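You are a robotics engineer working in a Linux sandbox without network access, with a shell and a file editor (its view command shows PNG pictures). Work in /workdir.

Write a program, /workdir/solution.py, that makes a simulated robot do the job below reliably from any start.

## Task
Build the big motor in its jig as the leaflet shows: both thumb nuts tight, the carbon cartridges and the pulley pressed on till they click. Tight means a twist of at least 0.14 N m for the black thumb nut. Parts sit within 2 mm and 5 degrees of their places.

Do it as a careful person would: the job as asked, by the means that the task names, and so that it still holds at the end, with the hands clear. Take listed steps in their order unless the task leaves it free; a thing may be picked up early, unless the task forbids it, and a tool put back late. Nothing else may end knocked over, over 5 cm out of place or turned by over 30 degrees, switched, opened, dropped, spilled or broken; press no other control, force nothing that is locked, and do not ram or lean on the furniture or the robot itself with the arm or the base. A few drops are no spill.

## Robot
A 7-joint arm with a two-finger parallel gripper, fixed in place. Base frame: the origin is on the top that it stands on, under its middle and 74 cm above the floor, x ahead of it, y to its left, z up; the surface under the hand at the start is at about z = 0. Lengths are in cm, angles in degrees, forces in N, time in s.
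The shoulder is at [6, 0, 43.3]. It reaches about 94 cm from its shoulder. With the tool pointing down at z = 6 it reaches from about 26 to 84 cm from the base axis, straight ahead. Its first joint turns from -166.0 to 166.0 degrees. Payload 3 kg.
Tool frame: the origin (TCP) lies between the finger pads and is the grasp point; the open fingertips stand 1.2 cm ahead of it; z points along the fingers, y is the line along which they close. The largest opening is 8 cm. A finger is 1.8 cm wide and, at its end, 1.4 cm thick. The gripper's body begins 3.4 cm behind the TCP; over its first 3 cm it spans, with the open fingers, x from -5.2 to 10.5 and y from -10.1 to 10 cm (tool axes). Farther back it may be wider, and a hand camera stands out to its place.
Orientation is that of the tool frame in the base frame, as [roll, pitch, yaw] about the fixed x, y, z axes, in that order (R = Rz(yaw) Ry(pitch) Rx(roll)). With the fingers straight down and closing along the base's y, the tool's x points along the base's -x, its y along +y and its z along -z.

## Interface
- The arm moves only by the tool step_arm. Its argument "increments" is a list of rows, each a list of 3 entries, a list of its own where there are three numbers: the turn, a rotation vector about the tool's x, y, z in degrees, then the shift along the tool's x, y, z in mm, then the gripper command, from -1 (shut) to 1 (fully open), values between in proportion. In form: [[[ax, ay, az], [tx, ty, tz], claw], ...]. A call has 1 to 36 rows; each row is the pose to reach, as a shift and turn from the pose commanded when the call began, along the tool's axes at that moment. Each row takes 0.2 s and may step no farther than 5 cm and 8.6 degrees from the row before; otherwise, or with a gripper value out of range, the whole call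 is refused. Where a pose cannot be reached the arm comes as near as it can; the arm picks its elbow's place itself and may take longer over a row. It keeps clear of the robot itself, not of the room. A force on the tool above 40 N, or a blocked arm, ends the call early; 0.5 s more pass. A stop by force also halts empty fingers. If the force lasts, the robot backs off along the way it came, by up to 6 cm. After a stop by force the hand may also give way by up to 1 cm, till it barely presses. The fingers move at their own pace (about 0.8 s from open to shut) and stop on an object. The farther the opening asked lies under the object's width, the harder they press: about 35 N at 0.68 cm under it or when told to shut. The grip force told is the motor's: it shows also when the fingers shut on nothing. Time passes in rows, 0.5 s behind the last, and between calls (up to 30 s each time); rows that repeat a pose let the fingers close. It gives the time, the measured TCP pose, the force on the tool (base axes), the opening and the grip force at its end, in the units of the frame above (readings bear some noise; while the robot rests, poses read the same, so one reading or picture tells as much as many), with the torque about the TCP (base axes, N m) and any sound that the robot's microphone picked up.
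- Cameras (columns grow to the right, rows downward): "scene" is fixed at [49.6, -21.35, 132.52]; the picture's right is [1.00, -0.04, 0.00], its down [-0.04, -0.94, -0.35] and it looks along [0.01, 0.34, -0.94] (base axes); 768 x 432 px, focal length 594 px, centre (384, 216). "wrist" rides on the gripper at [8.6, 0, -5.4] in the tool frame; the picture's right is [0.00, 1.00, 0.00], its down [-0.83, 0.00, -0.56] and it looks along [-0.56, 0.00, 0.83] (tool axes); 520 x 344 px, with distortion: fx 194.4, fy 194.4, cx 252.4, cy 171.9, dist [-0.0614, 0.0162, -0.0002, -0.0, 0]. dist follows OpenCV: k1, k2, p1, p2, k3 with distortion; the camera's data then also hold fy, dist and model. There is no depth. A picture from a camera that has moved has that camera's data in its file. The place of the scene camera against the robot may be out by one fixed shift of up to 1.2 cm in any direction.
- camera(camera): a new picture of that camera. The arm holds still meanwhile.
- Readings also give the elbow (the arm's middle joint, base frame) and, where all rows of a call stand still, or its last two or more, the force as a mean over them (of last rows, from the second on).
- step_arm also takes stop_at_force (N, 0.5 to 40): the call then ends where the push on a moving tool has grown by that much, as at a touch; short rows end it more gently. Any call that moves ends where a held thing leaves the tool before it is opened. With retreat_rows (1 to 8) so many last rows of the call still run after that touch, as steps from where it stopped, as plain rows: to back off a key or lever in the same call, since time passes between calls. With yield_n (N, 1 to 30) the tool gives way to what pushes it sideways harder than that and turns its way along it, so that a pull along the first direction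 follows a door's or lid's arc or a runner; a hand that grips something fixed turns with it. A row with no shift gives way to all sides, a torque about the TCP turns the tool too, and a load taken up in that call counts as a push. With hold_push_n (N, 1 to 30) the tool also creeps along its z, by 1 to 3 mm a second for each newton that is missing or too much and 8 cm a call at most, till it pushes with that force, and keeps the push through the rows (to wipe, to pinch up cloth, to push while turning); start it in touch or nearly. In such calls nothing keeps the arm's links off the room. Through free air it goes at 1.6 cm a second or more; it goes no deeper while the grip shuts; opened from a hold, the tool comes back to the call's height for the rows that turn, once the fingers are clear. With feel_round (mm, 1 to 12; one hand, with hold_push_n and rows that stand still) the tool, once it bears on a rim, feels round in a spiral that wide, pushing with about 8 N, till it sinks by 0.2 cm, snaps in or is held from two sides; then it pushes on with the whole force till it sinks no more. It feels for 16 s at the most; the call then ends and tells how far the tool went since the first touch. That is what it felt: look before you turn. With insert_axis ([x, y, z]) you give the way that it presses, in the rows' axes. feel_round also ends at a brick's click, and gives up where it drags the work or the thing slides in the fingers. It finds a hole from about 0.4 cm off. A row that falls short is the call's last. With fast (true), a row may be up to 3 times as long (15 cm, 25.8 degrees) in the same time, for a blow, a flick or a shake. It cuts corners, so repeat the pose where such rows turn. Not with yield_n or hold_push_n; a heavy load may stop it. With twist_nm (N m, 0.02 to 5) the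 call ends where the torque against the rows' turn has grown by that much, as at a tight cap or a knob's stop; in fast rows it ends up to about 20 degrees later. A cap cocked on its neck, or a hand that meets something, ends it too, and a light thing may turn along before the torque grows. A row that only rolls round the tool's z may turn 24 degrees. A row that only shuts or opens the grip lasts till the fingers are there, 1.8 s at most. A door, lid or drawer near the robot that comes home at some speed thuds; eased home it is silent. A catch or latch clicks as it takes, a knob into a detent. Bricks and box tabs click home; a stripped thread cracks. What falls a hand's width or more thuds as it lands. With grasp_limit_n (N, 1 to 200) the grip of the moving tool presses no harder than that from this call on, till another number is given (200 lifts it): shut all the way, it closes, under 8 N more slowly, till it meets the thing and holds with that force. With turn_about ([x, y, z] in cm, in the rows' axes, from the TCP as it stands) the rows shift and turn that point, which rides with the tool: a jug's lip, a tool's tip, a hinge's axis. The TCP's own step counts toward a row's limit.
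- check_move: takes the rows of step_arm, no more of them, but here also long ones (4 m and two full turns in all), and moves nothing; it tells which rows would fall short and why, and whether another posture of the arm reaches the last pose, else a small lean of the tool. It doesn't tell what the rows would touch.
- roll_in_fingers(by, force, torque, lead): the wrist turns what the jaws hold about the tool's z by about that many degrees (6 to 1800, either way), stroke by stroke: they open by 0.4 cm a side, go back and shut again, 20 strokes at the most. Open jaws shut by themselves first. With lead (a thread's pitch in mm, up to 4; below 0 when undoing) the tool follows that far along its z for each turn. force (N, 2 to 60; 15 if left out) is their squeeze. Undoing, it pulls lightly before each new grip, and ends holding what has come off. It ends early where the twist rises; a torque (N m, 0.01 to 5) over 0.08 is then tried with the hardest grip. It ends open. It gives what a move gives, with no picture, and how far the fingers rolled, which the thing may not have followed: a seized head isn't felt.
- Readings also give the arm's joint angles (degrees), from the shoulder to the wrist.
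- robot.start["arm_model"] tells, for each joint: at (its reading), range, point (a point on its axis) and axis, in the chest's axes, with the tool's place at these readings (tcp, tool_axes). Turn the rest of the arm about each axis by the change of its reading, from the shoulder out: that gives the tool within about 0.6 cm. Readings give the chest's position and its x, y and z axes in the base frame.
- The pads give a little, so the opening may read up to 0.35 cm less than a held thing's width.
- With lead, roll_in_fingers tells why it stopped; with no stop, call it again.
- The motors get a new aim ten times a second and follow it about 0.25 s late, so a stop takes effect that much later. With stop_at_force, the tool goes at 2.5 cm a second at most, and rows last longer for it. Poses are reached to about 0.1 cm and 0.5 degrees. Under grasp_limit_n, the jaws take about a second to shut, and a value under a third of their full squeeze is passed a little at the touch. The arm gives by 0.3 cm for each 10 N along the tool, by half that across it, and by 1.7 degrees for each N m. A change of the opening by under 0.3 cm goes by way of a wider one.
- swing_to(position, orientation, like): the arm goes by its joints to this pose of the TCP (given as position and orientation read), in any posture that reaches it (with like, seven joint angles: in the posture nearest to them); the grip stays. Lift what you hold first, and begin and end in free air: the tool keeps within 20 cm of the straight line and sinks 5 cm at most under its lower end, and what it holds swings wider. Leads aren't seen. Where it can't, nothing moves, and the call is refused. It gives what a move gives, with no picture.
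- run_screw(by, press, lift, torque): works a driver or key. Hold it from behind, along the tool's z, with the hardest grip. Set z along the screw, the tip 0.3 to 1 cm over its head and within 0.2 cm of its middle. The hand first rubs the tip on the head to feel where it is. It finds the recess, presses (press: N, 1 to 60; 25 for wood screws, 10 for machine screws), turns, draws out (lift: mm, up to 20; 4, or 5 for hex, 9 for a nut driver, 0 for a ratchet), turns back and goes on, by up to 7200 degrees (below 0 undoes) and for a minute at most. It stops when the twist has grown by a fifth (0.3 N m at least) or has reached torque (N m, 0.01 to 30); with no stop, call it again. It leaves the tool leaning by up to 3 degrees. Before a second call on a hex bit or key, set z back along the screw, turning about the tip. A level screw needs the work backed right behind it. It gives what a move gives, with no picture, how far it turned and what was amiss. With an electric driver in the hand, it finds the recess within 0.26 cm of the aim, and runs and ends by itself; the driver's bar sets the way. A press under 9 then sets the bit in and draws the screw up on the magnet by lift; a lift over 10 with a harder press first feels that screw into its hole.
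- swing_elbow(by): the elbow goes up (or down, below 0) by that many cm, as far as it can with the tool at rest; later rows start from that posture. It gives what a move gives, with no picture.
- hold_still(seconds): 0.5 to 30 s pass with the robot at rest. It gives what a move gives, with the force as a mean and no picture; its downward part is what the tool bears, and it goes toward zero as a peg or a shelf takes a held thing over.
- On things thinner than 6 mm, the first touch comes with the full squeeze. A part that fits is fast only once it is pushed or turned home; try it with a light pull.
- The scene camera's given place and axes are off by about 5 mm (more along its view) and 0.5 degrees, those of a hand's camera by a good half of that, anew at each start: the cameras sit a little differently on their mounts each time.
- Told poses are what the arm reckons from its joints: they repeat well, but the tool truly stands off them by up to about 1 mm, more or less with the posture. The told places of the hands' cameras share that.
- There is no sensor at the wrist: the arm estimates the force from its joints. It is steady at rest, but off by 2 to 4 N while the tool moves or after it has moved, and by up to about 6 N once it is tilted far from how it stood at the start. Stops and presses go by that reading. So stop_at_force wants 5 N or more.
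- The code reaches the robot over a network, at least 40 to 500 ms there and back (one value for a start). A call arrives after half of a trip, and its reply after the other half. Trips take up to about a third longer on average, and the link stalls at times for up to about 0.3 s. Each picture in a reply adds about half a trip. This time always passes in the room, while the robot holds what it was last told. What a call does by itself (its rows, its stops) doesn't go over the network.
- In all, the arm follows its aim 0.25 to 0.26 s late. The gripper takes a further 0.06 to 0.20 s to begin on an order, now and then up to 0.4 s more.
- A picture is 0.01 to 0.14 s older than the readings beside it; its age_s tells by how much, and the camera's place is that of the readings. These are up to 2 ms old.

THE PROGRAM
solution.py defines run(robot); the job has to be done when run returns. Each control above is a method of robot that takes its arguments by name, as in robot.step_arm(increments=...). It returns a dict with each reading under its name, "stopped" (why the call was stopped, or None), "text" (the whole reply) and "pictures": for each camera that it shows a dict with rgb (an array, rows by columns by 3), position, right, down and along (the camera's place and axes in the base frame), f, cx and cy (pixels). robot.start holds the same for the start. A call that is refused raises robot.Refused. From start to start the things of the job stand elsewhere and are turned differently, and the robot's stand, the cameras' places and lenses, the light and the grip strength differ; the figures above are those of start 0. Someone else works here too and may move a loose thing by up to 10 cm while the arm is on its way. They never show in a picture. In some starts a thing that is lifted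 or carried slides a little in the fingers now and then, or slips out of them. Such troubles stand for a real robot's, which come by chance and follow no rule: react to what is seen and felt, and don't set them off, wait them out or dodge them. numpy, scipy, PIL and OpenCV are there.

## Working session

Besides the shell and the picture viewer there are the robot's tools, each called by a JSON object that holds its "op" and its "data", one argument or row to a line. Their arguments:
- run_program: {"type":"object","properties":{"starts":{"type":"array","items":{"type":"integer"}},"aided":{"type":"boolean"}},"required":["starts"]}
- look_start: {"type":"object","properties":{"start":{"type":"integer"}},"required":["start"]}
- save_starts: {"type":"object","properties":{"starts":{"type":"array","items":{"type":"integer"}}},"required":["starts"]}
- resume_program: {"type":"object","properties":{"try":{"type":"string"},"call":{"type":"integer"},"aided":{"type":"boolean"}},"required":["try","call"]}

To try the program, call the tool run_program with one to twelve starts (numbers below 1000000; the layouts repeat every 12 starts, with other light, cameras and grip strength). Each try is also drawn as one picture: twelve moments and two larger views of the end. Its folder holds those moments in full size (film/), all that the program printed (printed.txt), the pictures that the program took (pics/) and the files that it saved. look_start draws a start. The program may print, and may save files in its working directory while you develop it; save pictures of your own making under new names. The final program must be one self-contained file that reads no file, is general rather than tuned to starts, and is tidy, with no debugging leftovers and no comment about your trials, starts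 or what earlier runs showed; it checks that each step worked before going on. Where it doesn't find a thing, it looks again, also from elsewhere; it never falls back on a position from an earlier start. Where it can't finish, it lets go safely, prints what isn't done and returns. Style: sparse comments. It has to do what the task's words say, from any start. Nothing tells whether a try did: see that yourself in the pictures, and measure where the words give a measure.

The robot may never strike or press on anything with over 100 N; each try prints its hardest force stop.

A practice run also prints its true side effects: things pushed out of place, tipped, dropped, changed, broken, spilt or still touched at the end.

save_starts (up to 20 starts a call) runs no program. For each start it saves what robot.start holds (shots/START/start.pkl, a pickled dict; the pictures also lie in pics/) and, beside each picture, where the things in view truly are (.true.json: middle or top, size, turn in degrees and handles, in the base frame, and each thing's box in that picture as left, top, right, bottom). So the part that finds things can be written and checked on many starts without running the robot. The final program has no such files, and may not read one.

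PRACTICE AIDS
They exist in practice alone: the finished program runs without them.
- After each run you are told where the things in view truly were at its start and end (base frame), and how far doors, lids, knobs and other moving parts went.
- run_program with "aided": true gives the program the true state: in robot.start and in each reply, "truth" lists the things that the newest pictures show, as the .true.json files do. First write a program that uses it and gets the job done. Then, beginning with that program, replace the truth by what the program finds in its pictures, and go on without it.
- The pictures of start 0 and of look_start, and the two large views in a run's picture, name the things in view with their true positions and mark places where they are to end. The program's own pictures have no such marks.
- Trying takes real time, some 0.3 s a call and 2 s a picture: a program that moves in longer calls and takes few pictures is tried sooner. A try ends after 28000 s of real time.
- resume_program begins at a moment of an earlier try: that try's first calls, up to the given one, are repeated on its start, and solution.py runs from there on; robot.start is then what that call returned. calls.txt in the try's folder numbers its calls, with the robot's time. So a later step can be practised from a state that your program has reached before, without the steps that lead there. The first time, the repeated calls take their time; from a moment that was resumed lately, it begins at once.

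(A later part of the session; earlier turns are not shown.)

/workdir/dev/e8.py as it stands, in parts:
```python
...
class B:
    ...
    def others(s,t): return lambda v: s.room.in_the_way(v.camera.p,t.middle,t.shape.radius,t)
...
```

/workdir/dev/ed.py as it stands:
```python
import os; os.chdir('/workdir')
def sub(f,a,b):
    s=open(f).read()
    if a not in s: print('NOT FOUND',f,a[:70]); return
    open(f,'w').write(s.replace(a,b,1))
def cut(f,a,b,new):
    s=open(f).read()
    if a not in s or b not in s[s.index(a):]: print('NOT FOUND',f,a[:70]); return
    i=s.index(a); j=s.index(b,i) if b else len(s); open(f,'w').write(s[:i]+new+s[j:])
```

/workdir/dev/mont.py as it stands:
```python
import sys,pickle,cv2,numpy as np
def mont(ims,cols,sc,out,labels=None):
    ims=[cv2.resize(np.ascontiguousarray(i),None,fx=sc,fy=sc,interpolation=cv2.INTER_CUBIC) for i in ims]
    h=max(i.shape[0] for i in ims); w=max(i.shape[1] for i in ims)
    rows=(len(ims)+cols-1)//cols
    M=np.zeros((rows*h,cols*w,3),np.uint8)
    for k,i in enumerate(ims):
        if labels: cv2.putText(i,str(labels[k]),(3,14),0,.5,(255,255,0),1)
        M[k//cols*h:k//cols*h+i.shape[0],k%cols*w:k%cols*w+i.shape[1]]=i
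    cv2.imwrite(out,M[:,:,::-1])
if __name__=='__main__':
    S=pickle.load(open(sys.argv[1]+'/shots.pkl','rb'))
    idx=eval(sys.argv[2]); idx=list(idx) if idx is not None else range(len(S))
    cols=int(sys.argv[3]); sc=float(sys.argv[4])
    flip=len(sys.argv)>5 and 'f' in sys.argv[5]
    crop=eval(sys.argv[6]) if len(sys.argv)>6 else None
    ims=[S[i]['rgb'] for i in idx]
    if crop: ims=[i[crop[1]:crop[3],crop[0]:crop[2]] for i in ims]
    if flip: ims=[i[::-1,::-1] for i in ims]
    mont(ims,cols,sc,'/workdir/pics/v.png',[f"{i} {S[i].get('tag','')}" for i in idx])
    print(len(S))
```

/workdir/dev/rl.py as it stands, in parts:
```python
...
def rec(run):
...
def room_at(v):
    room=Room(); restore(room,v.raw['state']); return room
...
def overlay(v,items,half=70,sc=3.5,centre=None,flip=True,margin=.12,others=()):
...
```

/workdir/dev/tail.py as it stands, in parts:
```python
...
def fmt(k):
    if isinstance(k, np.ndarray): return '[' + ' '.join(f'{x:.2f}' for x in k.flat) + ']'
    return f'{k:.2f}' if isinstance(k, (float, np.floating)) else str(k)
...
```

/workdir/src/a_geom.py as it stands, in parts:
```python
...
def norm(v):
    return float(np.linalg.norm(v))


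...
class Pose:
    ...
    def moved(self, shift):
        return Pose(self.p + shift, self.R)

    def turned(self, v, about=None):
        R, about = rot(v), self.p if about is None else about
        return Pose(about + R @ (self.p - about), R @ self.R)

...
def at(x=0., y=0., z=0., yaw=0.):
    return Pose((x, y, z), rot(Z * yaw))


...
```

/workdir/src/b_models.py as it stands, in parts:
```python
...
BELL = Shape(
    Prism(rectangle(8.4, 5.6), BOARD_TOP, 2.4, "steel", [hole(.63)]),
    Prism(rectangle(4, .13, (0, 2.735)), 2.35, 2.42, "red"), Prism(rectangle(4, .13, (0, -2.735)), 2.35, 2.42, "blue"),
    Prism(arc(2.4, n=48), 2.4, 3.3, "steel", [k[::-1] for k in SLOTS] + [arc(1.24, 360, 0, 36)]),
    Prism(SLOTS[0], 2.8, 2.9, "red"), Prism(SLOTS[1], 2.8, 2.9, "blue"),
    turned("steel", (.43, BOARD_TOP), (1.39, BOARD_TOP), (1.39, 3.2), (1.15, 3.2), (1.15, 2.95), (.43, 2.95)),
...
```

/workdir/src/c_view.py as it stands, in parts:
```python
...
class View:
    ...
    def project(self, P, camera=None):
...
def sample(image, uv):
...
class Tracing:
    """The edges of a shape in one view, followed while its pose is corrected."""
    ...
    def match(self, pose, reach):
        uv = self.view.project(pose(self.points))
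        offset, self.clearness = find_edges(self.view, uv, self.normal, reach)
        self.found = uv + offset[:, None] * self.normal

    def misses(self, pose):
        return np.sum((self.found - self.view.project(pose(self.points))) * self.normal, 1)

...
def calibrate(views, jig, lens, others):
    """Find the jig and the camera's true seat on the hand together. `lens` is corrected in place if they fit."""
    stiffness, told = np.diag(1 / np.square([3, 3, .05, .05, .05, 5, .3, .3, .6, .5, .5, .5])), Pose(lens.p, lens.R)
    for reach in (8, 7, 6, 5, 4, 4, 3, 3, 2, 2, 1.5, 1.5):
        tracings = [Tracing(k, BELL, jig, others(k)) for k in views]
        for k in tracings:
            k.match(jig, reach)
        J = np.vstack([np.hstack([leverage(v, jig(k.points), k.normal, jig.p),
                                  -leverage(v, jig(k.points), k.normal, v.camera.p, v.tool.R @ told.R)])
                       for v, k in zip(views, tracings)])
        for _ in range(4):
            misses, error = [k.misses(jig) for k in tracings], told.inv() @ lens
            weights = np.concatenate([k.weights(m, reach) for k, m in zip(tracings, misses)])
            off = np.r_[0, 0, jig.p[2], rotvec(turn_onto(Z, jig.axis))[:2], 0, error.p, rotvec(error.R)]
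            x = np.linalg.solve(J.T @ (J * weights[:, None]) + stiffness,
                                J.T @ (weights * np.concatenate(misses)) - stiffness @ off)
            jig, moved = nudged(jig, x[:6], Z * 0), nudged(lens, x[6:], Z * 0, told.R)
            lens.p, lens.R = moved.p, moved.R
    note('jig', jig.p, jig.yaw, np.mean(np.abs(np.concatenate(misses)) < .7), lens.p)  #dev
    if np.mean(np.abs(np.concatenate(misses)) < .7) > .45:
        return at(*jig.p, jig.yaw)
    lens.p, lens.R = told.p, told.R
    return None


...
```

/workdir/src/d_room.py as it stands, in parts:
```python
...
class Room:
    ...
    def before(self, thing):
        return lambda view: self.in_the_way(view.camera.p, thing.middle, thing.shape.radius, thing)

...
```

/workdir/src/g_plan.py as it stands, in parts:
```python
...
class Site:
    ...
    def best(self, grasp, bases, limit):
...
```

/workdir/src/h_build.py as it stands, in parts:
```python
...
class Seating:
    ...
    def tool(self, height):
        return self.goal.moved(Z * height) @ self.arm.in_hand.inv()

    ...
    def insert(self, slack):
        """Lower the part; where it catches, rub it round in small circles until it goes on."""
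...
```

```bash
cd /workdir; sort -k2 -n /tmp/mem.log | tail -2; head -2 /tmp/mem.log; for s in 60 61 63 64 65 66 68 69 70 71; do echo == $s; grep -h "^jig\|TROUBLE\|CRASH\|^END" runs/023_start$s/log.txt | cut -c1-260 | head -14; done
```

```text
21:20:30 331 3653
21:20:50 316 3668
== 60
jig [46.58 24.98 -0.05] -0.54 0.41 [8.79 0.15 -5.57] #7
jig [46.20 24.89 0.02] 0.76 0.41 [9.17 0.26 -5.92] #15
jig [46.76 25.10 -0.10] -1.54 0.40 [8.32 0.42 -5.10] #23
jig [46.69 24.94 0.05] -0.03 0.41 [8.92 0.26 -5.77] #31
END call 127 cpu 18.03 MB 179 #31
== 61
jig [46.00 20.49 0.01] 0.13 0.69 [8.74 -0.20 -5.89] #7
END call 700 cpu 72.72 MB 516 #105
== 63
jig [51.05 20.48 -0.03] -0.40 0.66 [8.72 -0.11 -5.46] #7
END call 723 cpu 67.79 MB 483 #100
== 64
jig [51.01 20.50 -0.06] -0.02 0.69 [8.34 -0.30 -5.17] #7
TROUBLE the ball bearing slipped out of the fingers 112.10 stopped in row 7: the held thing left the tool; the commanded pose is now the measured one [26.4, 26.4, -5.7, 127.7, 6.4, 26.4, -24.2] #17
TROUBLE clearing Trouble('the ball bearing slipped out of the fingers')  #17
TROUBLE clearing Trouble('the ball bearing slipped out of the fingers')  #17
TROUBLE clearing Trouble('the ball bearing slipped out of the fingers')  #17
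TROUBLE the red pole piece doesn't go in 370.40 stops so far: 2, the hardest at 42 N | stopped in row 6: the force on the tool changed by as much as was asked; the commanded pose now lies on the row's line, as far along as the tool got [11.1, 36.5, 10.6, 131.7
TROUBLE the ball bearing can't be gripped where it is 642.30 stops so far: 2, the hardest at 42 N [-11.0, 44.7, 29.8, 112.3, -62.7, 39.8, -56.2] #72
TROUBLE the ball bearing doesn't go in 795.10 stops so far: 2, the hardest at 42 N [-4.3, 28.6, 23.6, 135.6, -33.3, 20.0, 8.2] #82
TROUBLE the arm didn't get there (out of reach) 1060.70 out of reach, approached as far as the arm can: row 1 (row 1: joint 5, 6 at its end (1 is at the shoulder); short by 1.1 cm and 1.0 degrees) | stops so far: 2, the hardest at 42 N [-6.8, 22.1, 23.5, 120.1
TROUBLE the pulley slipped out of the fingers 1531.50 stops so far: 2, the hardest at 42 N | stopped in row 7: the held thing left the tool; the commanded pose is now the measured one [45.8, 49.9, -24.3, 94.0, 47.8, 28.9, -49.9] #132
TROUBLE clearing Trouble('the pulley slipped out of the fingers')  #132
TROUBLE clearing Trouble('the pulley slipped out of the fingers')  #132
TROUBLE clearing Trouble('the pulley slipped out of the fingers')  #132
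TROUBLE no pulley was found 1699.80 stops so far: 2, the hardest at 42 N [79.4, 39.2, -52.4, 132.5, 72.6, 40.9, 55.9] #168
== 65
jig [50.97 25.51 -0.05] 0.08 0.61 [8.76 -0.15 -5.26] #7
END call 652 cpu 64.40 MB 437 #94
== 66
jig [51.00 25.47 -0.04] 0.13 0.68 [8.34 0.14 -4.95] #7
TROUBLE the blue pole piece couldn't be picked up 419.80 stops so far: 1, the hardest at 40 N [33.0, 45.2, -23.7, 123.8, 39.7, 50.6, -188.8] #61
TROUBLE the blue pole piece couldn't be picked up 691.50 stops so far: 1, the hardest at 40 N [65.9, 52.2, -40.1, 136.1, 87.6, 30.0, -124.4] #101
TROUBLE the blue pole piece couldn't be picked up 960.80 stops so far: 1, the hardest at 40 N [59.4, 48.3, -34.2, 136.3, 82.9, 23.8, -123.4] #141
TROUBLE the blue pole piece couldn't be picked up 1231.80 stops so far: 1, the hardest at 40 N [11.3, 37.1, -3.6, 144.7, -12.8, -0.6, -53.9] #181
TROUBLE the blue pole piece couldn't be picked up 1501.50 stops so far: 1, the hardest at 40 N [1.7, 37.8, -0.7, 141.4, -47.2, 2.3, -26.8] #221
TROUBLE the blue pole piece couldn't be picked up 1774.50 stops so far: 1, the hardest at 40 N [10.1, 41.2, -3.1, 125.2, 18.7, 43.9, -174.8] #261
END call 919 cpu 367.95 MB 579 #261
== 68
jig [47.28 -10.82 0.04] -45.58 0.46 [8.75 -0.20 -5.45] #7
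TROUBLE the fingers missed the ball bearing 147.30  [-91.8, 70.4, 58.9, 121.4, -87.5, 52.2, -12.4] #19
TROUBLE the blue pole piece doesn't go in 330.10 stops so far: 6, the hardest at 47 N | stopped in row 4: the force on the tool changed by as much as was asked; the commanded pose now lies on the row's line, as far along as the tool got [-76.2, 45.6, 44.3, 139
TROUBLE the blue pole piece doesn't go in 468.10 stops so far: 14, the hardest at 47 N | stopped in row 5: the force on the tool changed by as much as was asked; the commanded pose now lies on the row's line, as far along as the tool got [-71.8, 42.6, 40.3, 14
TROUBLE the blue pole piece doesn't go in 604.00 stops so far: 21, the hardest at 47 N | stopped in row 4: the force on the tool changed by as much as was asked; the commanded pose now lies on the row's line, as far along as the tool got [-69.1, 41.1, 37.6, 14
TROUBLE the blue pole piece doesn't go in 741.70 stops so far: 29, the hardest at 49 N | stopped in row 4: the force on the tool changed by as much as was asked; the commanded pose now lies on the row's line, as far along as the tool got [-66.1, 39.6, 35.0, 14
TROUBLE the blue pole piece doesn't go in 876.20 stops so far: 35, the hardest at 49 N | stopped in row 5: the force on the tool changed by as much as was asked; the commanded pose now lies on the row's line, as far along as the tool got [-61.5, 37.7, 30.2, 14
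TROUBLE the blue pole piece doesn't go in 1016.00 stops so far: 42, the hardest at 49 N | stopped in row 4: the force on the tool changed by as much as was asked; the commanded pose now lies on the row's line, as far along as the tool got [-60.0, 37.1, 29.5, 1
END call 888 cpu 144.69 MB 394 #98
== 69
jig [47.04 -10.95 0.00] -45.00 0.63 [8.37 -0.25 -5.07] #7
TROUBLE the fingers missed the ball bearing 127.00  [-3.8, 31.2, -17.1, 163.0, -41.0, -17.7, -14.0] #17
TROUBLE the motor housing can't be gripped where it is 510.90  [-61.7, 28.4, 31.1, 163.3, -29.6, 43.0, -156.8] #54
TROUBLE the arm didn't get there (stopped in row 27: the force on the tool passed its limit at 52 N (the readings are from after the stop); the commanded pose is now the measured one) 530.90 stops so far: 1, the hardest at 52 N | stopped in row 27: the force o
TROUBLE the motor housing can't be gripped where it is 544.80 stops so far: 1, the hardest at 52 N [-100.3, 25.6, 25.8, 160.9, -16.1, 43.1, -163.0] #56
TROUBLE the motor housing can't be gripped where it is 552.20 stops so far: 1, the hardest at 52 N [-104.8, 0.6, 38.3, 166.0, 4.3, 58.7, -177.3] #56
TROUBLE the motor housing can't be gripped where it is 571.40 stops so far: 1, the hardest at 52 N [-76.5, 33.9, 35.0, 162.1, -21.6, 37.5, -149.2] #58
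TROUBLE the motor housing can't be gripped where it is 581.50 stops so far: 1, the hardest at 52 N [-72.0, 32.4, 36.8, 163.3, -27.5, 40.7, -149.2] #59
END call 365 cpu 54.47 MB 573 #59
== 70
jig [45.97 25.47 -0.04] -0.41 0.69 [8.82 -0.18 -6.00] #7
TROUBLE the end plate slipped out of the fingers 427.40 stopped in row 10: the held thing left the tool; the commanded pose is now the measured one [11.3, 38.8, 18.9, 107.6, -19.8, 36.4, -7.5] #54
TROUBLE clearing Trouble('the end plate slipped out of the fingers')  #54
TROUBLE clearing Trouble('the end plate slipped out of the fingers')  #54
TROUBLE clearing Trouble('the end plate slipped out of the fingers')  #54
TROUBLE no end plate was found 596.10  [53.2, 24.7, -17.9, 138.4, 51.8, 21.4, 65.3] #90
END call 473 cpu 50.87 MB 487 #91
== 71
jig [51.02 15.47 0.00] 0.07 0.68 [8.73 0.14 -5.19] #7
TROUBLE the blue pole piece doesn't go in 309.60 stopped in row 5: the force on the tool changed by as much as was asked; the commanded pose now lies on the row's line, as far along as the tool got [3.0, 34.1, 8.4, 137.2, -30.7, 8.9, 33.4] #34
TROUBLE the carbon cartridge can't be gripped where it is 1232.30  [24.7, 27.2, -10.4, 140.9, -116.1, 2.6, -35.6] #100
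END call 840 cpu 81.50 MB 411 #120
```

```bash
cd /workdir; grep -E '^[0-9:]+ [0-9]+ [0-9]+$' /tmp/mem.log | sort -k2 -n | tail -2; pgrep -fa "mem.log\|free -m" | cut -c1-100; cat > /tmp/a.py <<'E'
import sys; sys.path.insert(0,'/workdir/dev')
from rl import *
ims=[];lab=[]
for run,J in (('023_start60',at(46,25.5,0,0)),('023_start68',at(47,-11,0,-45))):
    V=rec(run); print(fmt(V[0].lens.p), V[2].raw['state']['jig'][0], Pose(*V[2].raw['state']['jig']).yaw)
    for i in range(2,8):
        ims.append(overlay(V[i],[(BELL,Pose(*V[i].raw['state']['jig']))],70,3,J(Z*4))); lab.append(f'{run} {i}')
mont(ims,4,1,'/workdir/pics/v.png',lab)
E
python3 /tmp/a.py
```

```text
[8.52 0.06 -5.40] [46.80067997 24.85769997  0.        ] 0.06072998771078596
[8.74 -0.01 -5.40] [ 47.55068065 -10.58802882   0.        ] -45.035726535396606grep: /tmp/mem.log: binary file matches
```

View /workdir/pics/v.png

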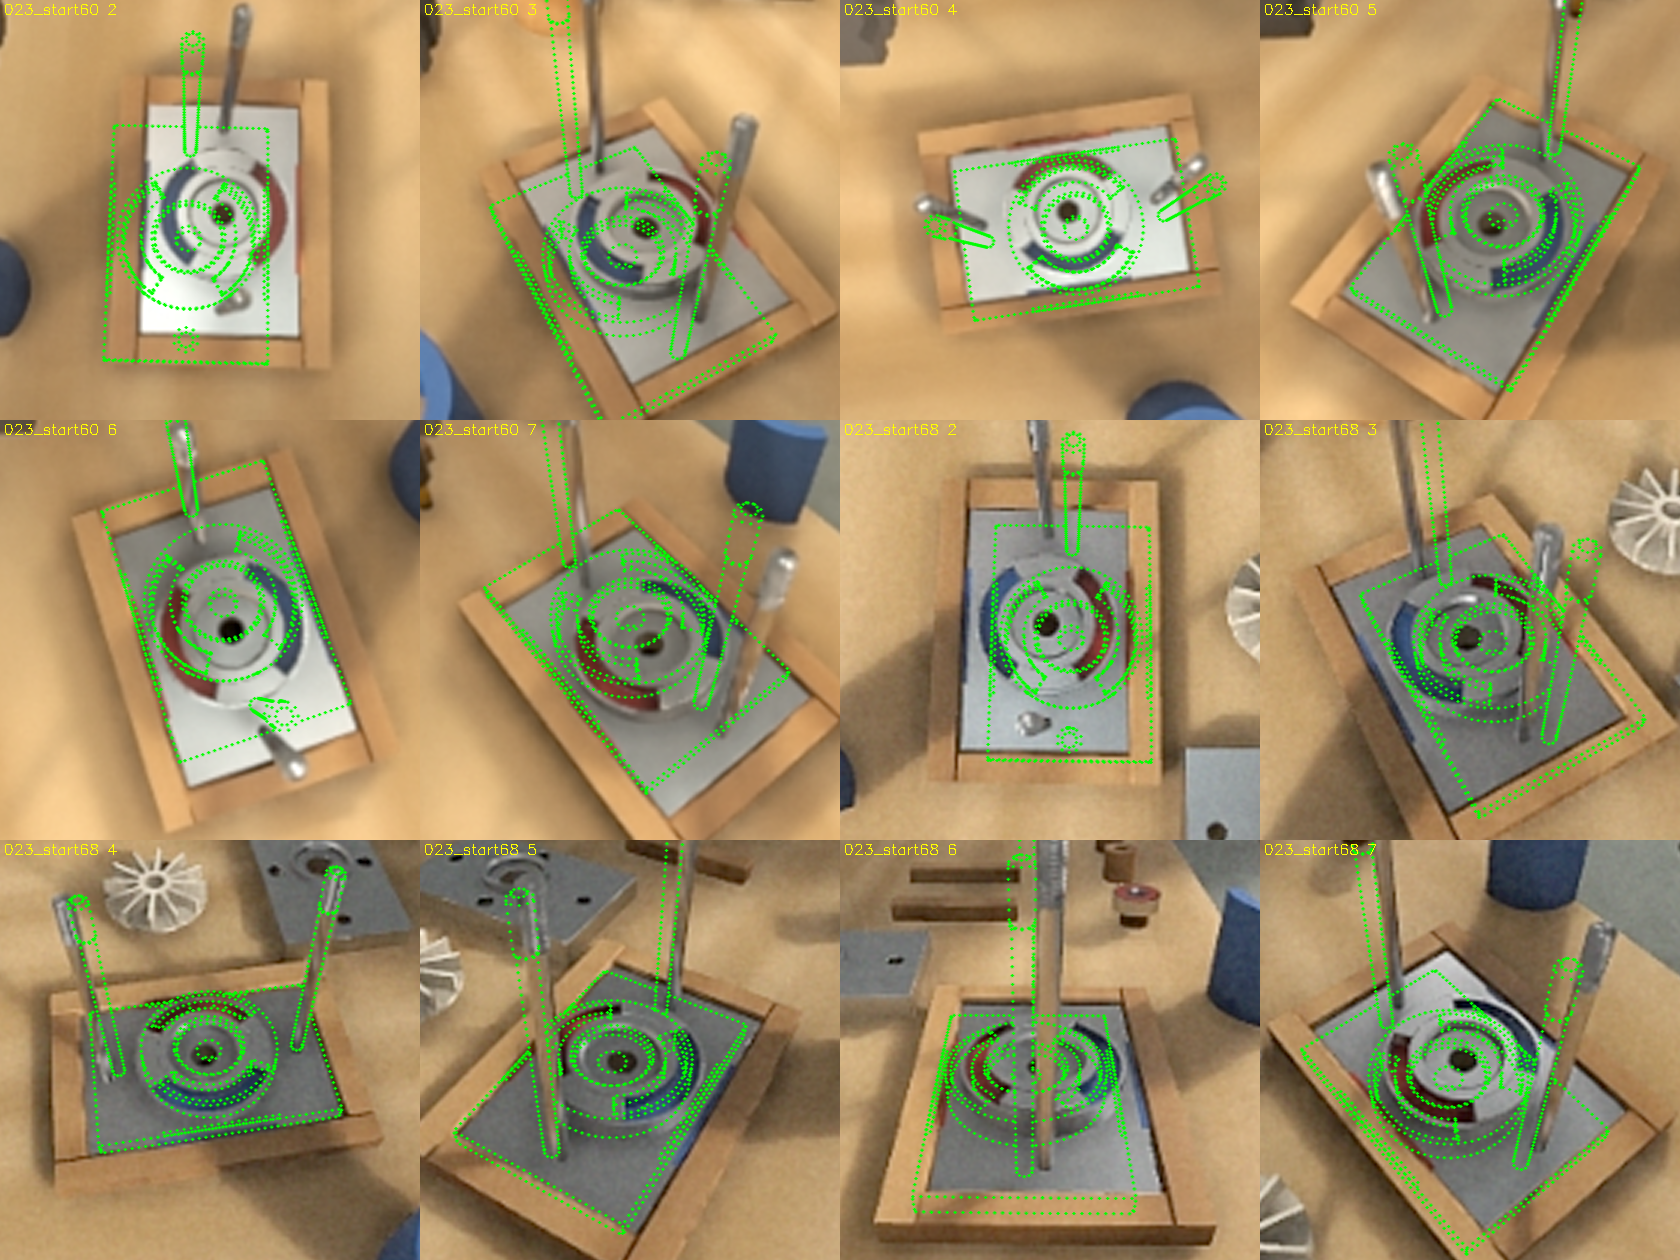

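```bash
cd /workdir; pkill -f "free -m"; PYTHONPATH=dev python3 - <<'E'
from ed import *
f='src/c_view.py'
sub(f,'''    def misses(self, pose):''','''    def seek(self, pose, reach):
        """Match by the one shift of the whole outline that suits the picture best."""
        uv, along = self.view.project(pose(self.points)), self.normal[:, ::-1] * (1, -1)

        def merit(shift):
            across, lengthwise = (np.linalg.norm(sample(self.view.smooth, uv + shift + k) - sample(self.view.smooth, uv + shift - k),
                                                 axis=1) for k in (self.normal, along))
            return np.sqrt(np.maximum(across - lengthwise, 0)).sum()

        self.found = uv + max(np.mgrid[-reach:reach + 1, -reach:reach + 1].reshape(2, -1).T, key=merit)
        self.clearness = np.ones(len(uv))

    def misses(self, pose):''')
sub(f,'''    for reach in (8, 7, 6, 5, 4, 4, 3, 3, 2, 2, 1.5, 1.5):
        tracings = [Tracing(k, BELL, jig, others(k)) for k in views]
        for k in tracings:
            k.match(jig, reach)''','''    for reach in (26, 12, 4, 3, 3, 2, 2, 1.5, 1.5):
        tracings = [Tracing(k, BELL, jig, others(k)) for k in views]
        for k in tracings:
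            (k.seek if reach > 10 else k.match)(jig, reach)''')
sub(f,'< .7) > .45:','< .7) > .52:')
E
cat > /tmp/a.py <<'E'
import sys; sys.path.insert(0,'/workdir/dev')
from rl import *
for run in ['023_start%d'%k for k in (60,61,63,64,65,66,68,69,70,71)]:
    V=rec(run); room=room_at(V[2]); t=time.process_time()
    for k in range(3):
        lens=Pose(V[2].lens.p,V[2].lens.R); vs=[V[i] for i in range(2,8)]
        for v in vs: v.lens=lens
        old=Pose(lens.p,lens.R)
        rng=np.random.default_rng(k); J=room.jig if not k else room.jig.moved(rng.normal(size=3)*(.4,.4,0)).turned(Z*rng.normal()*1.5)
        print(run[-2:],fmt(room.jig.p),end=' '); calibrate(vs,J,lens,room.before(room.fixed[0])); lens.p,lens.R=old.p,old.R
    print('   cpu',(time.process_time()-t)/3)
E
python3 /tmp/a.py
```

```text
60 [46.80 24.86 0.00] jig [45.99 25.47 -0.02] -0.18 0.68 [8.68 0.56 -5.74]
60 [46.80 24.86 0.00] jig [45.99 25.47 -0.02] -0.20 0.68 [8.68 0.56 -5.73]
60 [46.80 24.86 0.00] jig [45.99 25.47 -0.03] -0.19 0.68 [8.68 0.56 -5.73]
   cpu 4.475392095333333
61 [46.23 20.58 0.00] jig [46.00 20.49 0.01] 0.11 0.69 [8.74 -0.20 -5.88]
61 [46.23 20.58 0.00] jig [46.00 20.49 0.01] 0.11 0.69 [8.74 -0.20 -5.88]
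61 [46.23 20.58 0.00] jig [46.00 20.49 0.01] 0.09 0.69 [8.74 -0.20 -5.88]
   cpu 4.054635412666667
63 [51.24 20.66 0.00] jig [51.05 20.48 -0.03] -0.39 0.66 [8.72 -0.11 -5.46]
63 [51.24 20.66 0.00] jig [51.05 20.48 -0.03] -0.39 0.66 [8.72 -0.11 -5.46]
63 [51.24 20.66 0.00] jig [51.05 20.48 -0.03] -0.40 0.66 [8.72 -0.11 -5.46]
   cpu 3.9281027583333348
64 [51.09 20.44 0.00] jig [51.01 20.50 -0.06] -0.04 0.69 [8.34 -0.30 -5.17]
64 [51.09 20.44 0.00] jig [51.01 20.50 -0.06] -0.03 0.69 [8.34 -0.30 -5.17]
64 [51.09 20.44 0.00] jig [51.01 20.50 -0.06] -0.03 0.69 [8.34 -0.30 -5.17]
   cpu 3.815688663000001
65 [50.44 25.55 0.00] jig [50.97 25.51 -0.05] 0.10 0.61 [8.75 -0.15 -5.26]
65 [50.44 25.55 0.00] jig [50.97 25.51 -0.05] 0.07 0.61 [8.75 -0.15 -5.26]
65 [50.44 25.55 0.00] jig [50.97 25.51 -0.05] 0.07 0.61 [8.76 -0.15 -5.26]
   cpu 3.766537542000002
66 [51.06 25.32 0.00] jig [51.00 25.47 -0.04] 0.12 0.68 [8.34 0.14 -4.95]
66 [51.06 25.32 0.00] jig [51.00 25.47 -0.04] 0.12 0.68 [8.34 0.14 -4.95]
66 [51.06 25.32 0.00] jig [51.00 25.47 -0.04] 0.12 0.68 [8.34 0.14 -4.95]
   cpu 3.8507252793333344
68 [47.55 -10.59 0.00] jig [46.99 -10.92 0.12] -45.26 0.68 [8.61 -0.04 -5.02]
68 [47.55 -10.59 0.00] jig [46.99 -10.93 0.11] -45.27 0.67 [8.64 -0.08 -5.02]
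68 [47.55 -10.59 0.00] jig [47.00 -10.94 0.09] -45.22 0.66 [8.67 -0.15 -5.08]
   cpu 3.7812515526666695
69 [46.92 -10.81 0.00] jig [47.04 -10.95 0.01] -45.00 0.63 [8.37 -0.25 -5.08]
69 [46.92 -10.81 0.00] jig [47.04 -10.95 0.01] -45.02 0.63 [8.37 -0.25 -5.08]
69 [46.92 -10.81 0.00] jig [47.04 -10.95 0.01] -45.02 0.62 [8.37 -0.24 -5.08]
   cpu 3.9771823193333327
70 [45.56 25.70 0.00] jig [45.97 25.47 -0.04] -0.40 0.69 [8.82 -0.18 -6.00]
70 [45.56 25.70 0.00] jig [45.97 25.47 -0.04] -0.40 0.69 [8.82 -0.18 -6.00]
70 [45.56 25.70 0.00] jig [45.97 25.47 -0.04] -0.40 0.68 [8.82 -0.18 -5.99]
   cpu 3.7458562456666677
71 [51.40 15.15 0.00] jig [51.02 15.47 0.00] 0.08 0.67 [8.73 0.14 -5.19]
71 [51.40 15.15 0.00] jig [51.02 15.47 0.00] 0.06 0.68 [8.73 0.14 -5.19]
71 [51.40 15.15 0.00] jig [51.02 15.47 0.00] 0.07 0.68 [8.74 0.15 -5.19]
   cpu 3.7835325343333324
```

```bash
cd /workdir; sed -n '/STEP 1 /,/STEP 2 /p' runs/023_start71/log.txt | cut -c1-210 | head -70
```

```text
STEP 1 blue pole piece call 102 t 165.50 cpu 25.46 MB 262 [-8, 22, 23, 140, -25, 21, -3] #21
 exam [0.02 0.02 -0.01] tilt 0.01 q 0.81 h 0.49 0.49 146 last [0.00 -0.00 0.00] #22
 plan True w 0.77 ov 1.20 lean 0.01 0.09 lean 0.00 0.51 [51.02 15.47 2.80] #22
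 exam [-0.04 -0.02 0.03] tilt 0.04 q 0.82 h 0.73 0.76 168 last [-0.01 0.00 0.01] #23
 plan True w 0.77 ov 1.20 lean 0.04 0.11 lean 0.00 0.51 [51.02 15.47 2.80] #23
 exam [0.02 0.02 -0.03] tilt 0.01 q 0.81 h 0.45 0.41 160 last [-0.01 0.00 0.00] #24
 grip [-0.01 -0.04 0.02] 0.74 0.77 [0.70 0.20 -0.50] #24
 inhand 0.50 [0.03 0.06 0.00] [0.21 -0.06 5.37] 0.57 [0.06 0.06 0.58] [0.39 0.42 5.38] w 0.74 #25
 anchor [-0.02 -0.01 0.02] -0.07 #25
 inhand 0.48 [0.00 -0.00 -0.00] [0.13 0.31 0.04] 0.56 [0.03 -0.00 0.57] [0.22 0.23 -0.06] w 0.74 #26
 anchor [-0.02 -0.02 0.02] -0.03 #26
 inhand 0.41 [0.01 0.00 -0.00] [-0.09 0.23 0.15] 0.50 [0.04 -0.00 0.57] [-0.01 0.09 0.11] w 0.74 #27
 anchor [-0.03 -0.00 -0.01] -0.02 #27
  slide 0.10 0.99 0.94 #27
  slide 0 0.99 0.94 #27
  slide -0.08 0.99 0.97 #27
  slide -0.16 0.99 0.97 #27
  slide -0.24 0.99 0.95 #27
 inhand 0.47 [-0.02 -0.03 -0.00] [-0.06 0.08 0.53] 0.47 [-0.03 -0.03 0.01] [-0.04 0.15 0.57] w 0.74 #28
 anchor [-0.04 0.02 0.00] -0.16 #28
  down? 0.92 0.12 #28
 inhand 0.44 [0.01 0.01 -0.00] [0.15 0.30 -0.19] 0.50 [0.34 0.01 0.27] [0.36 9.80 -0.76] w 0.74 #29
 anchor [-0.06 0.02 -0.01] -0.12 #29
  slide 0.10 0.88 0.88 #29
  slide 0 0.88 0.87 #29
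  slide -0.08 0.88 0.86 #29
  slide -0.16 0.88 0.86 #29
  slide -0.24 0.88 0.86 #29
 inhand 0.42 [-0.00 -0.00 -0.01] [-0.14 0.35 0.41] 0.46 [0.08 0.00 0.40] [-0.05 3.19 0.10] w 0.74 #30
 anchor [-0.04 0.02 -0.01] -0.08 #30
  down? 0.90 0.12 #30
 inhand 0.43 [-0.02 0.00 -0.01] [-0.10 0.01 0.01] 0.43 [-0.02 0.00 -0.02] [-0.11 -0.23 -0.00] w 0.74 #31
 anchor [-0.04 0.03 -0.00] -0.10 #31
  slide 0.10 0.85 0.85 #31
  slide 0 0.85 0.85 #31
  slide -0.08 0.85 0.84 #31
  slide -0.16 0.85 0.84 #31
  slide -0.24 0.85 0.85 #31
 inhand 0.50 [-0.03 0.02 -0.01] [-0.27 0.01 0.47] 0.51 [0.03 0.03 0.41] [-0.11 3.18 0.12] w 0.74 #32
 anchor [-0.05 0.01 -0.01] -0.07 #32
  down? 0.87 0.12 #32
 inhand 0.47 [0.04 0.01 0.00] [0.03 0.13 0.03] 0.50 [0.10 0.02 0.40] [0.17 2.86 -0.38] w 0.74 #33
 anchor [-0.06 0.02 -0.02] -0.11 #33
  slide 0.10 0.83 0.81 #33
  slide 0 0.83 0.83 #33
  slide -0.08 0.83 0.82 #33
  slide -0.16 0.83 0.82 #33
  slide -0.24 0.83 0.82 #33
 inhand 0.44 [-0.00 -0.01 -0.00] [-0.01 0.20 -0.27] 0.47 [0.03 0.01 0.40] [-0.05 1.19 -0.65] w 0.74 #34
 anchor [-0.06 0.01 -0.02] -0.15 #34
  down? 0.83 0.12 #34
TROUBLE the blue pole piece doesn't go in 309.60 stopped in row 5: the force on the tool changed by as much as was asked; the commanded pose now lies on the row's line, as far along as the tool got [3.0, 34.1, 
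 inhand 0.40 [-0.02 -0.00 -0.01] [0.10 0.25 -0.25] 0.42 [0.05 0.01 0.40] [0.23 0.65 -0.63] w 0.74 #35
 put [-0.01 0.04 0.34] [2.00 1.00 -1.30] #35
STEP 1 blue pole piece call 218 t 329.20 cpu 31.73 MB 262 [-19, 37, 10, 135, -30, 9, -18] #35
 exam [-0.65 -0.09 -0.34] tilt 0.03 q 0.96 h 0.81 0.81 111 last [-0.00 -0.00 0.00] #36
 plan True w 0.77 ov 1.20 lean -0.03 0.01 lean 0.00 0.51 [51.02 15.47 2.80] #36
 exam [-0.00 -0.02 0.03] tilt 0.05 q 0.93 h 0.79 0.75 159 last [0.00 -0.00 0.00] #37
 grip [0.00 0.03 0.02] 0.74 0.77 [1.40 0.30 0.60] #37
 inhand 0.70 [-0.03 0.04 -0.02] [0.24 0.25 0.01] 0.71 [-0.02 0.04 -0.03] [0.28 0.14 -0.10] w 0.74 #38
 anchor [-0.06 0.03 0.01] 0.04 #38
 inhand 0.65 [0.02 -0.00 -0.01] [0.12 0.07 0.05] 0.64 [0.04 0.00 -0.03] [0.15 -0.01 -0.06] w 0.74 #39
 anchor [-0.05 0.03 -0.01] -0.00 #39
  slide 0.10 0.33 0.33 #39
  slide 0 0.33 0.30 #39
  slide -0.08 0.33 0.30 #39
  slide -0.16 0.33 0.30 #39
  slide -0.24 0.33 0.32 #39
 inhand 0.62 [0.01 -0.01 -0.01] [0.70 -0.05 -0.53] 0.65 [0.06 -0.02 -0.04] [0.82 -0.00 -0.64] w 0.74 #40
 anchor [-0.01 0.01 0.01] -0.03 #40
```

```bash
cd /workdir; cat dev/slides.py; python3 dev/slides.py 023 2>&1 | cut -c1-170 | head -90
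```

```text
import sys; sys.path.insert(0,'/workdir/dev')
from rl import *
for run in sorted(glob.glob(f'/workdir/runs/{sys.argv[1]}*')):
    V=rec(run.split('/')[-1]); out=[]; first=None
    for i,v in V.items():
        st=v.raw['state']
        if st['held'] is None: first=None; continue
        if first is not None: continue
        first=i; a=Still(v); load=a.load(); k=a.room.held.kind
        us=[u for u in v.raw['truth'] if NAMES.get(u['name']) is k]
        if not us: continue
        u=min(us,key=lambda u:norm(u['centre']-load.middle)); d=(u['centre']-load.middle)@v.tool.R
        f=(v.fits[0][1](k.shape.middle)-load.middle)@v.tool.R if v.fits else d*0
        out.append((i,k.name,d,u['tilt'],angle(load.pose.axis,Z),f))
    med=np.median([o[2] for o in out],0)
    print(run[-11:],len(out))
    for o in out:
        if len(sys.argv)>2 or norm(o[2])>.3 or abs(min(o[3],180-o[3])-min(o[4],180-o[4]))>2.5 or norm(o[5])>.25: note(' ',*o)
numpy/_core/fromnumeric.py:3860: RuntimeWarning: Mean of empty slice.
  return _methods._mean(a, axis=axis, dtype=dtype,
numpy/_core/_methods.py:144: RuntimeWarning: invalid value encountered in s
  ret = ret.dtype.type(ret / rcount)
023_start60 0
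023_start61 16
  18 ball bearing [0.03 0.03 -0.02] 3 0.14 [-0.06 -0.01 -0.03]
023_start63 15
023_start64 19
  18 ball bearing [-0.55 -0.35 6.77] 0 14.80 [-0.00 -0.00 0.00]
  33 red pole piece [0.01 -0.02 0.75] 0 0.15 [0.09 -0.02 0.02]
  75 ball bearing [-0.06 -0.03 -0.51] 24 0.20 [-0.05 -0.06 -0.01]
  133 pulley [-54.18 -13.12 -17.46] 0 49.87 [-0.00 -0.00 -0.00]
023_start65 14
  42 brass spacer [0.16 -0.11 0.04] 5 0.35 [-0.02 -0.01 0.01]
  53 end plate [-0.01 -0.13 0.35] 5 0.06 [0.03 0.01 0.08]
023_start66 2
  25 blue pole piece [0.33 0.01 -0.25] 90 89.82 [0.23 -0.02 0.07]
023_start68 7
  22 ball bearing [-0.26 -0.21 -0.63] 2 0.32 [-0.09 -0.03 -0.03]
  28 blue pole piece [-0.00 -0.05 0.56] 1 0.25 [0.07 -0.02 0.02]
  40 blue pole piece [-0.14 -0.06 0.61] 0 0.25 [0.05 -0.07 0.02]
  52 blue pole piece [-0.05 -0.10 0.66] 1 0.30 [0.06 -0.06 0.02]
  64 blue pole piece [0.04 -0.04 0.62] 0 0.10 [0.09 -0.04 0.02]
  76 blue pole piece [-0.07 -0.01 0.58] 1 0.08 [0.02 -0.03 0.00]
  88 blue pole piece [-0.03 -0.09 0.64] 0 0.16 [0.05 -0.06 0.02]
023_start69 6
023_start70 7
  55 end plate [-49.13 -13.11 -15.51] 0 31.94 [-0.00 -0.00 -0.00]
023_start71 15
  25 blue pole piece [-0.06 0.02 0.55] 0 0.01 [0.03 0.06 0.00]
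```

```bash
cd /workdir; cat > /tmp/a.py <<'E'
import sys; sys.path.insert(0,'/workdir/dev')
from rl import *
ims=[];lab=[]
def add(run,idx,half=60,sc=3.3,dz=2.):
    V=rec(run)
    for i in idx:
        v=V[i]; items=[f for f in v.fits if f[0] is not BELL]
        c=v.tool(Z*dz)
        if not items:
            r=room_at(V[i+1]); t=min(r.parts,key=lambda t:norm(t.middle-v.tool.p)); items=[(t.shape,t.pose)]; c=t.middle
        ims.append(overlay(v,items[:1],half,sc,c)); lab.append(f'{run[-2:]} {i}')
add('023_start71',(22,23,24,25,26,27)); add('023_start64',(33,34,75)); add('023_start65',(42,53)); add('023_start66',(25,))
mont(ims,4,1,'/workdir/pics/v.png',lab)
E
python3 /tmp/a.py
```

```text
(no output)
```

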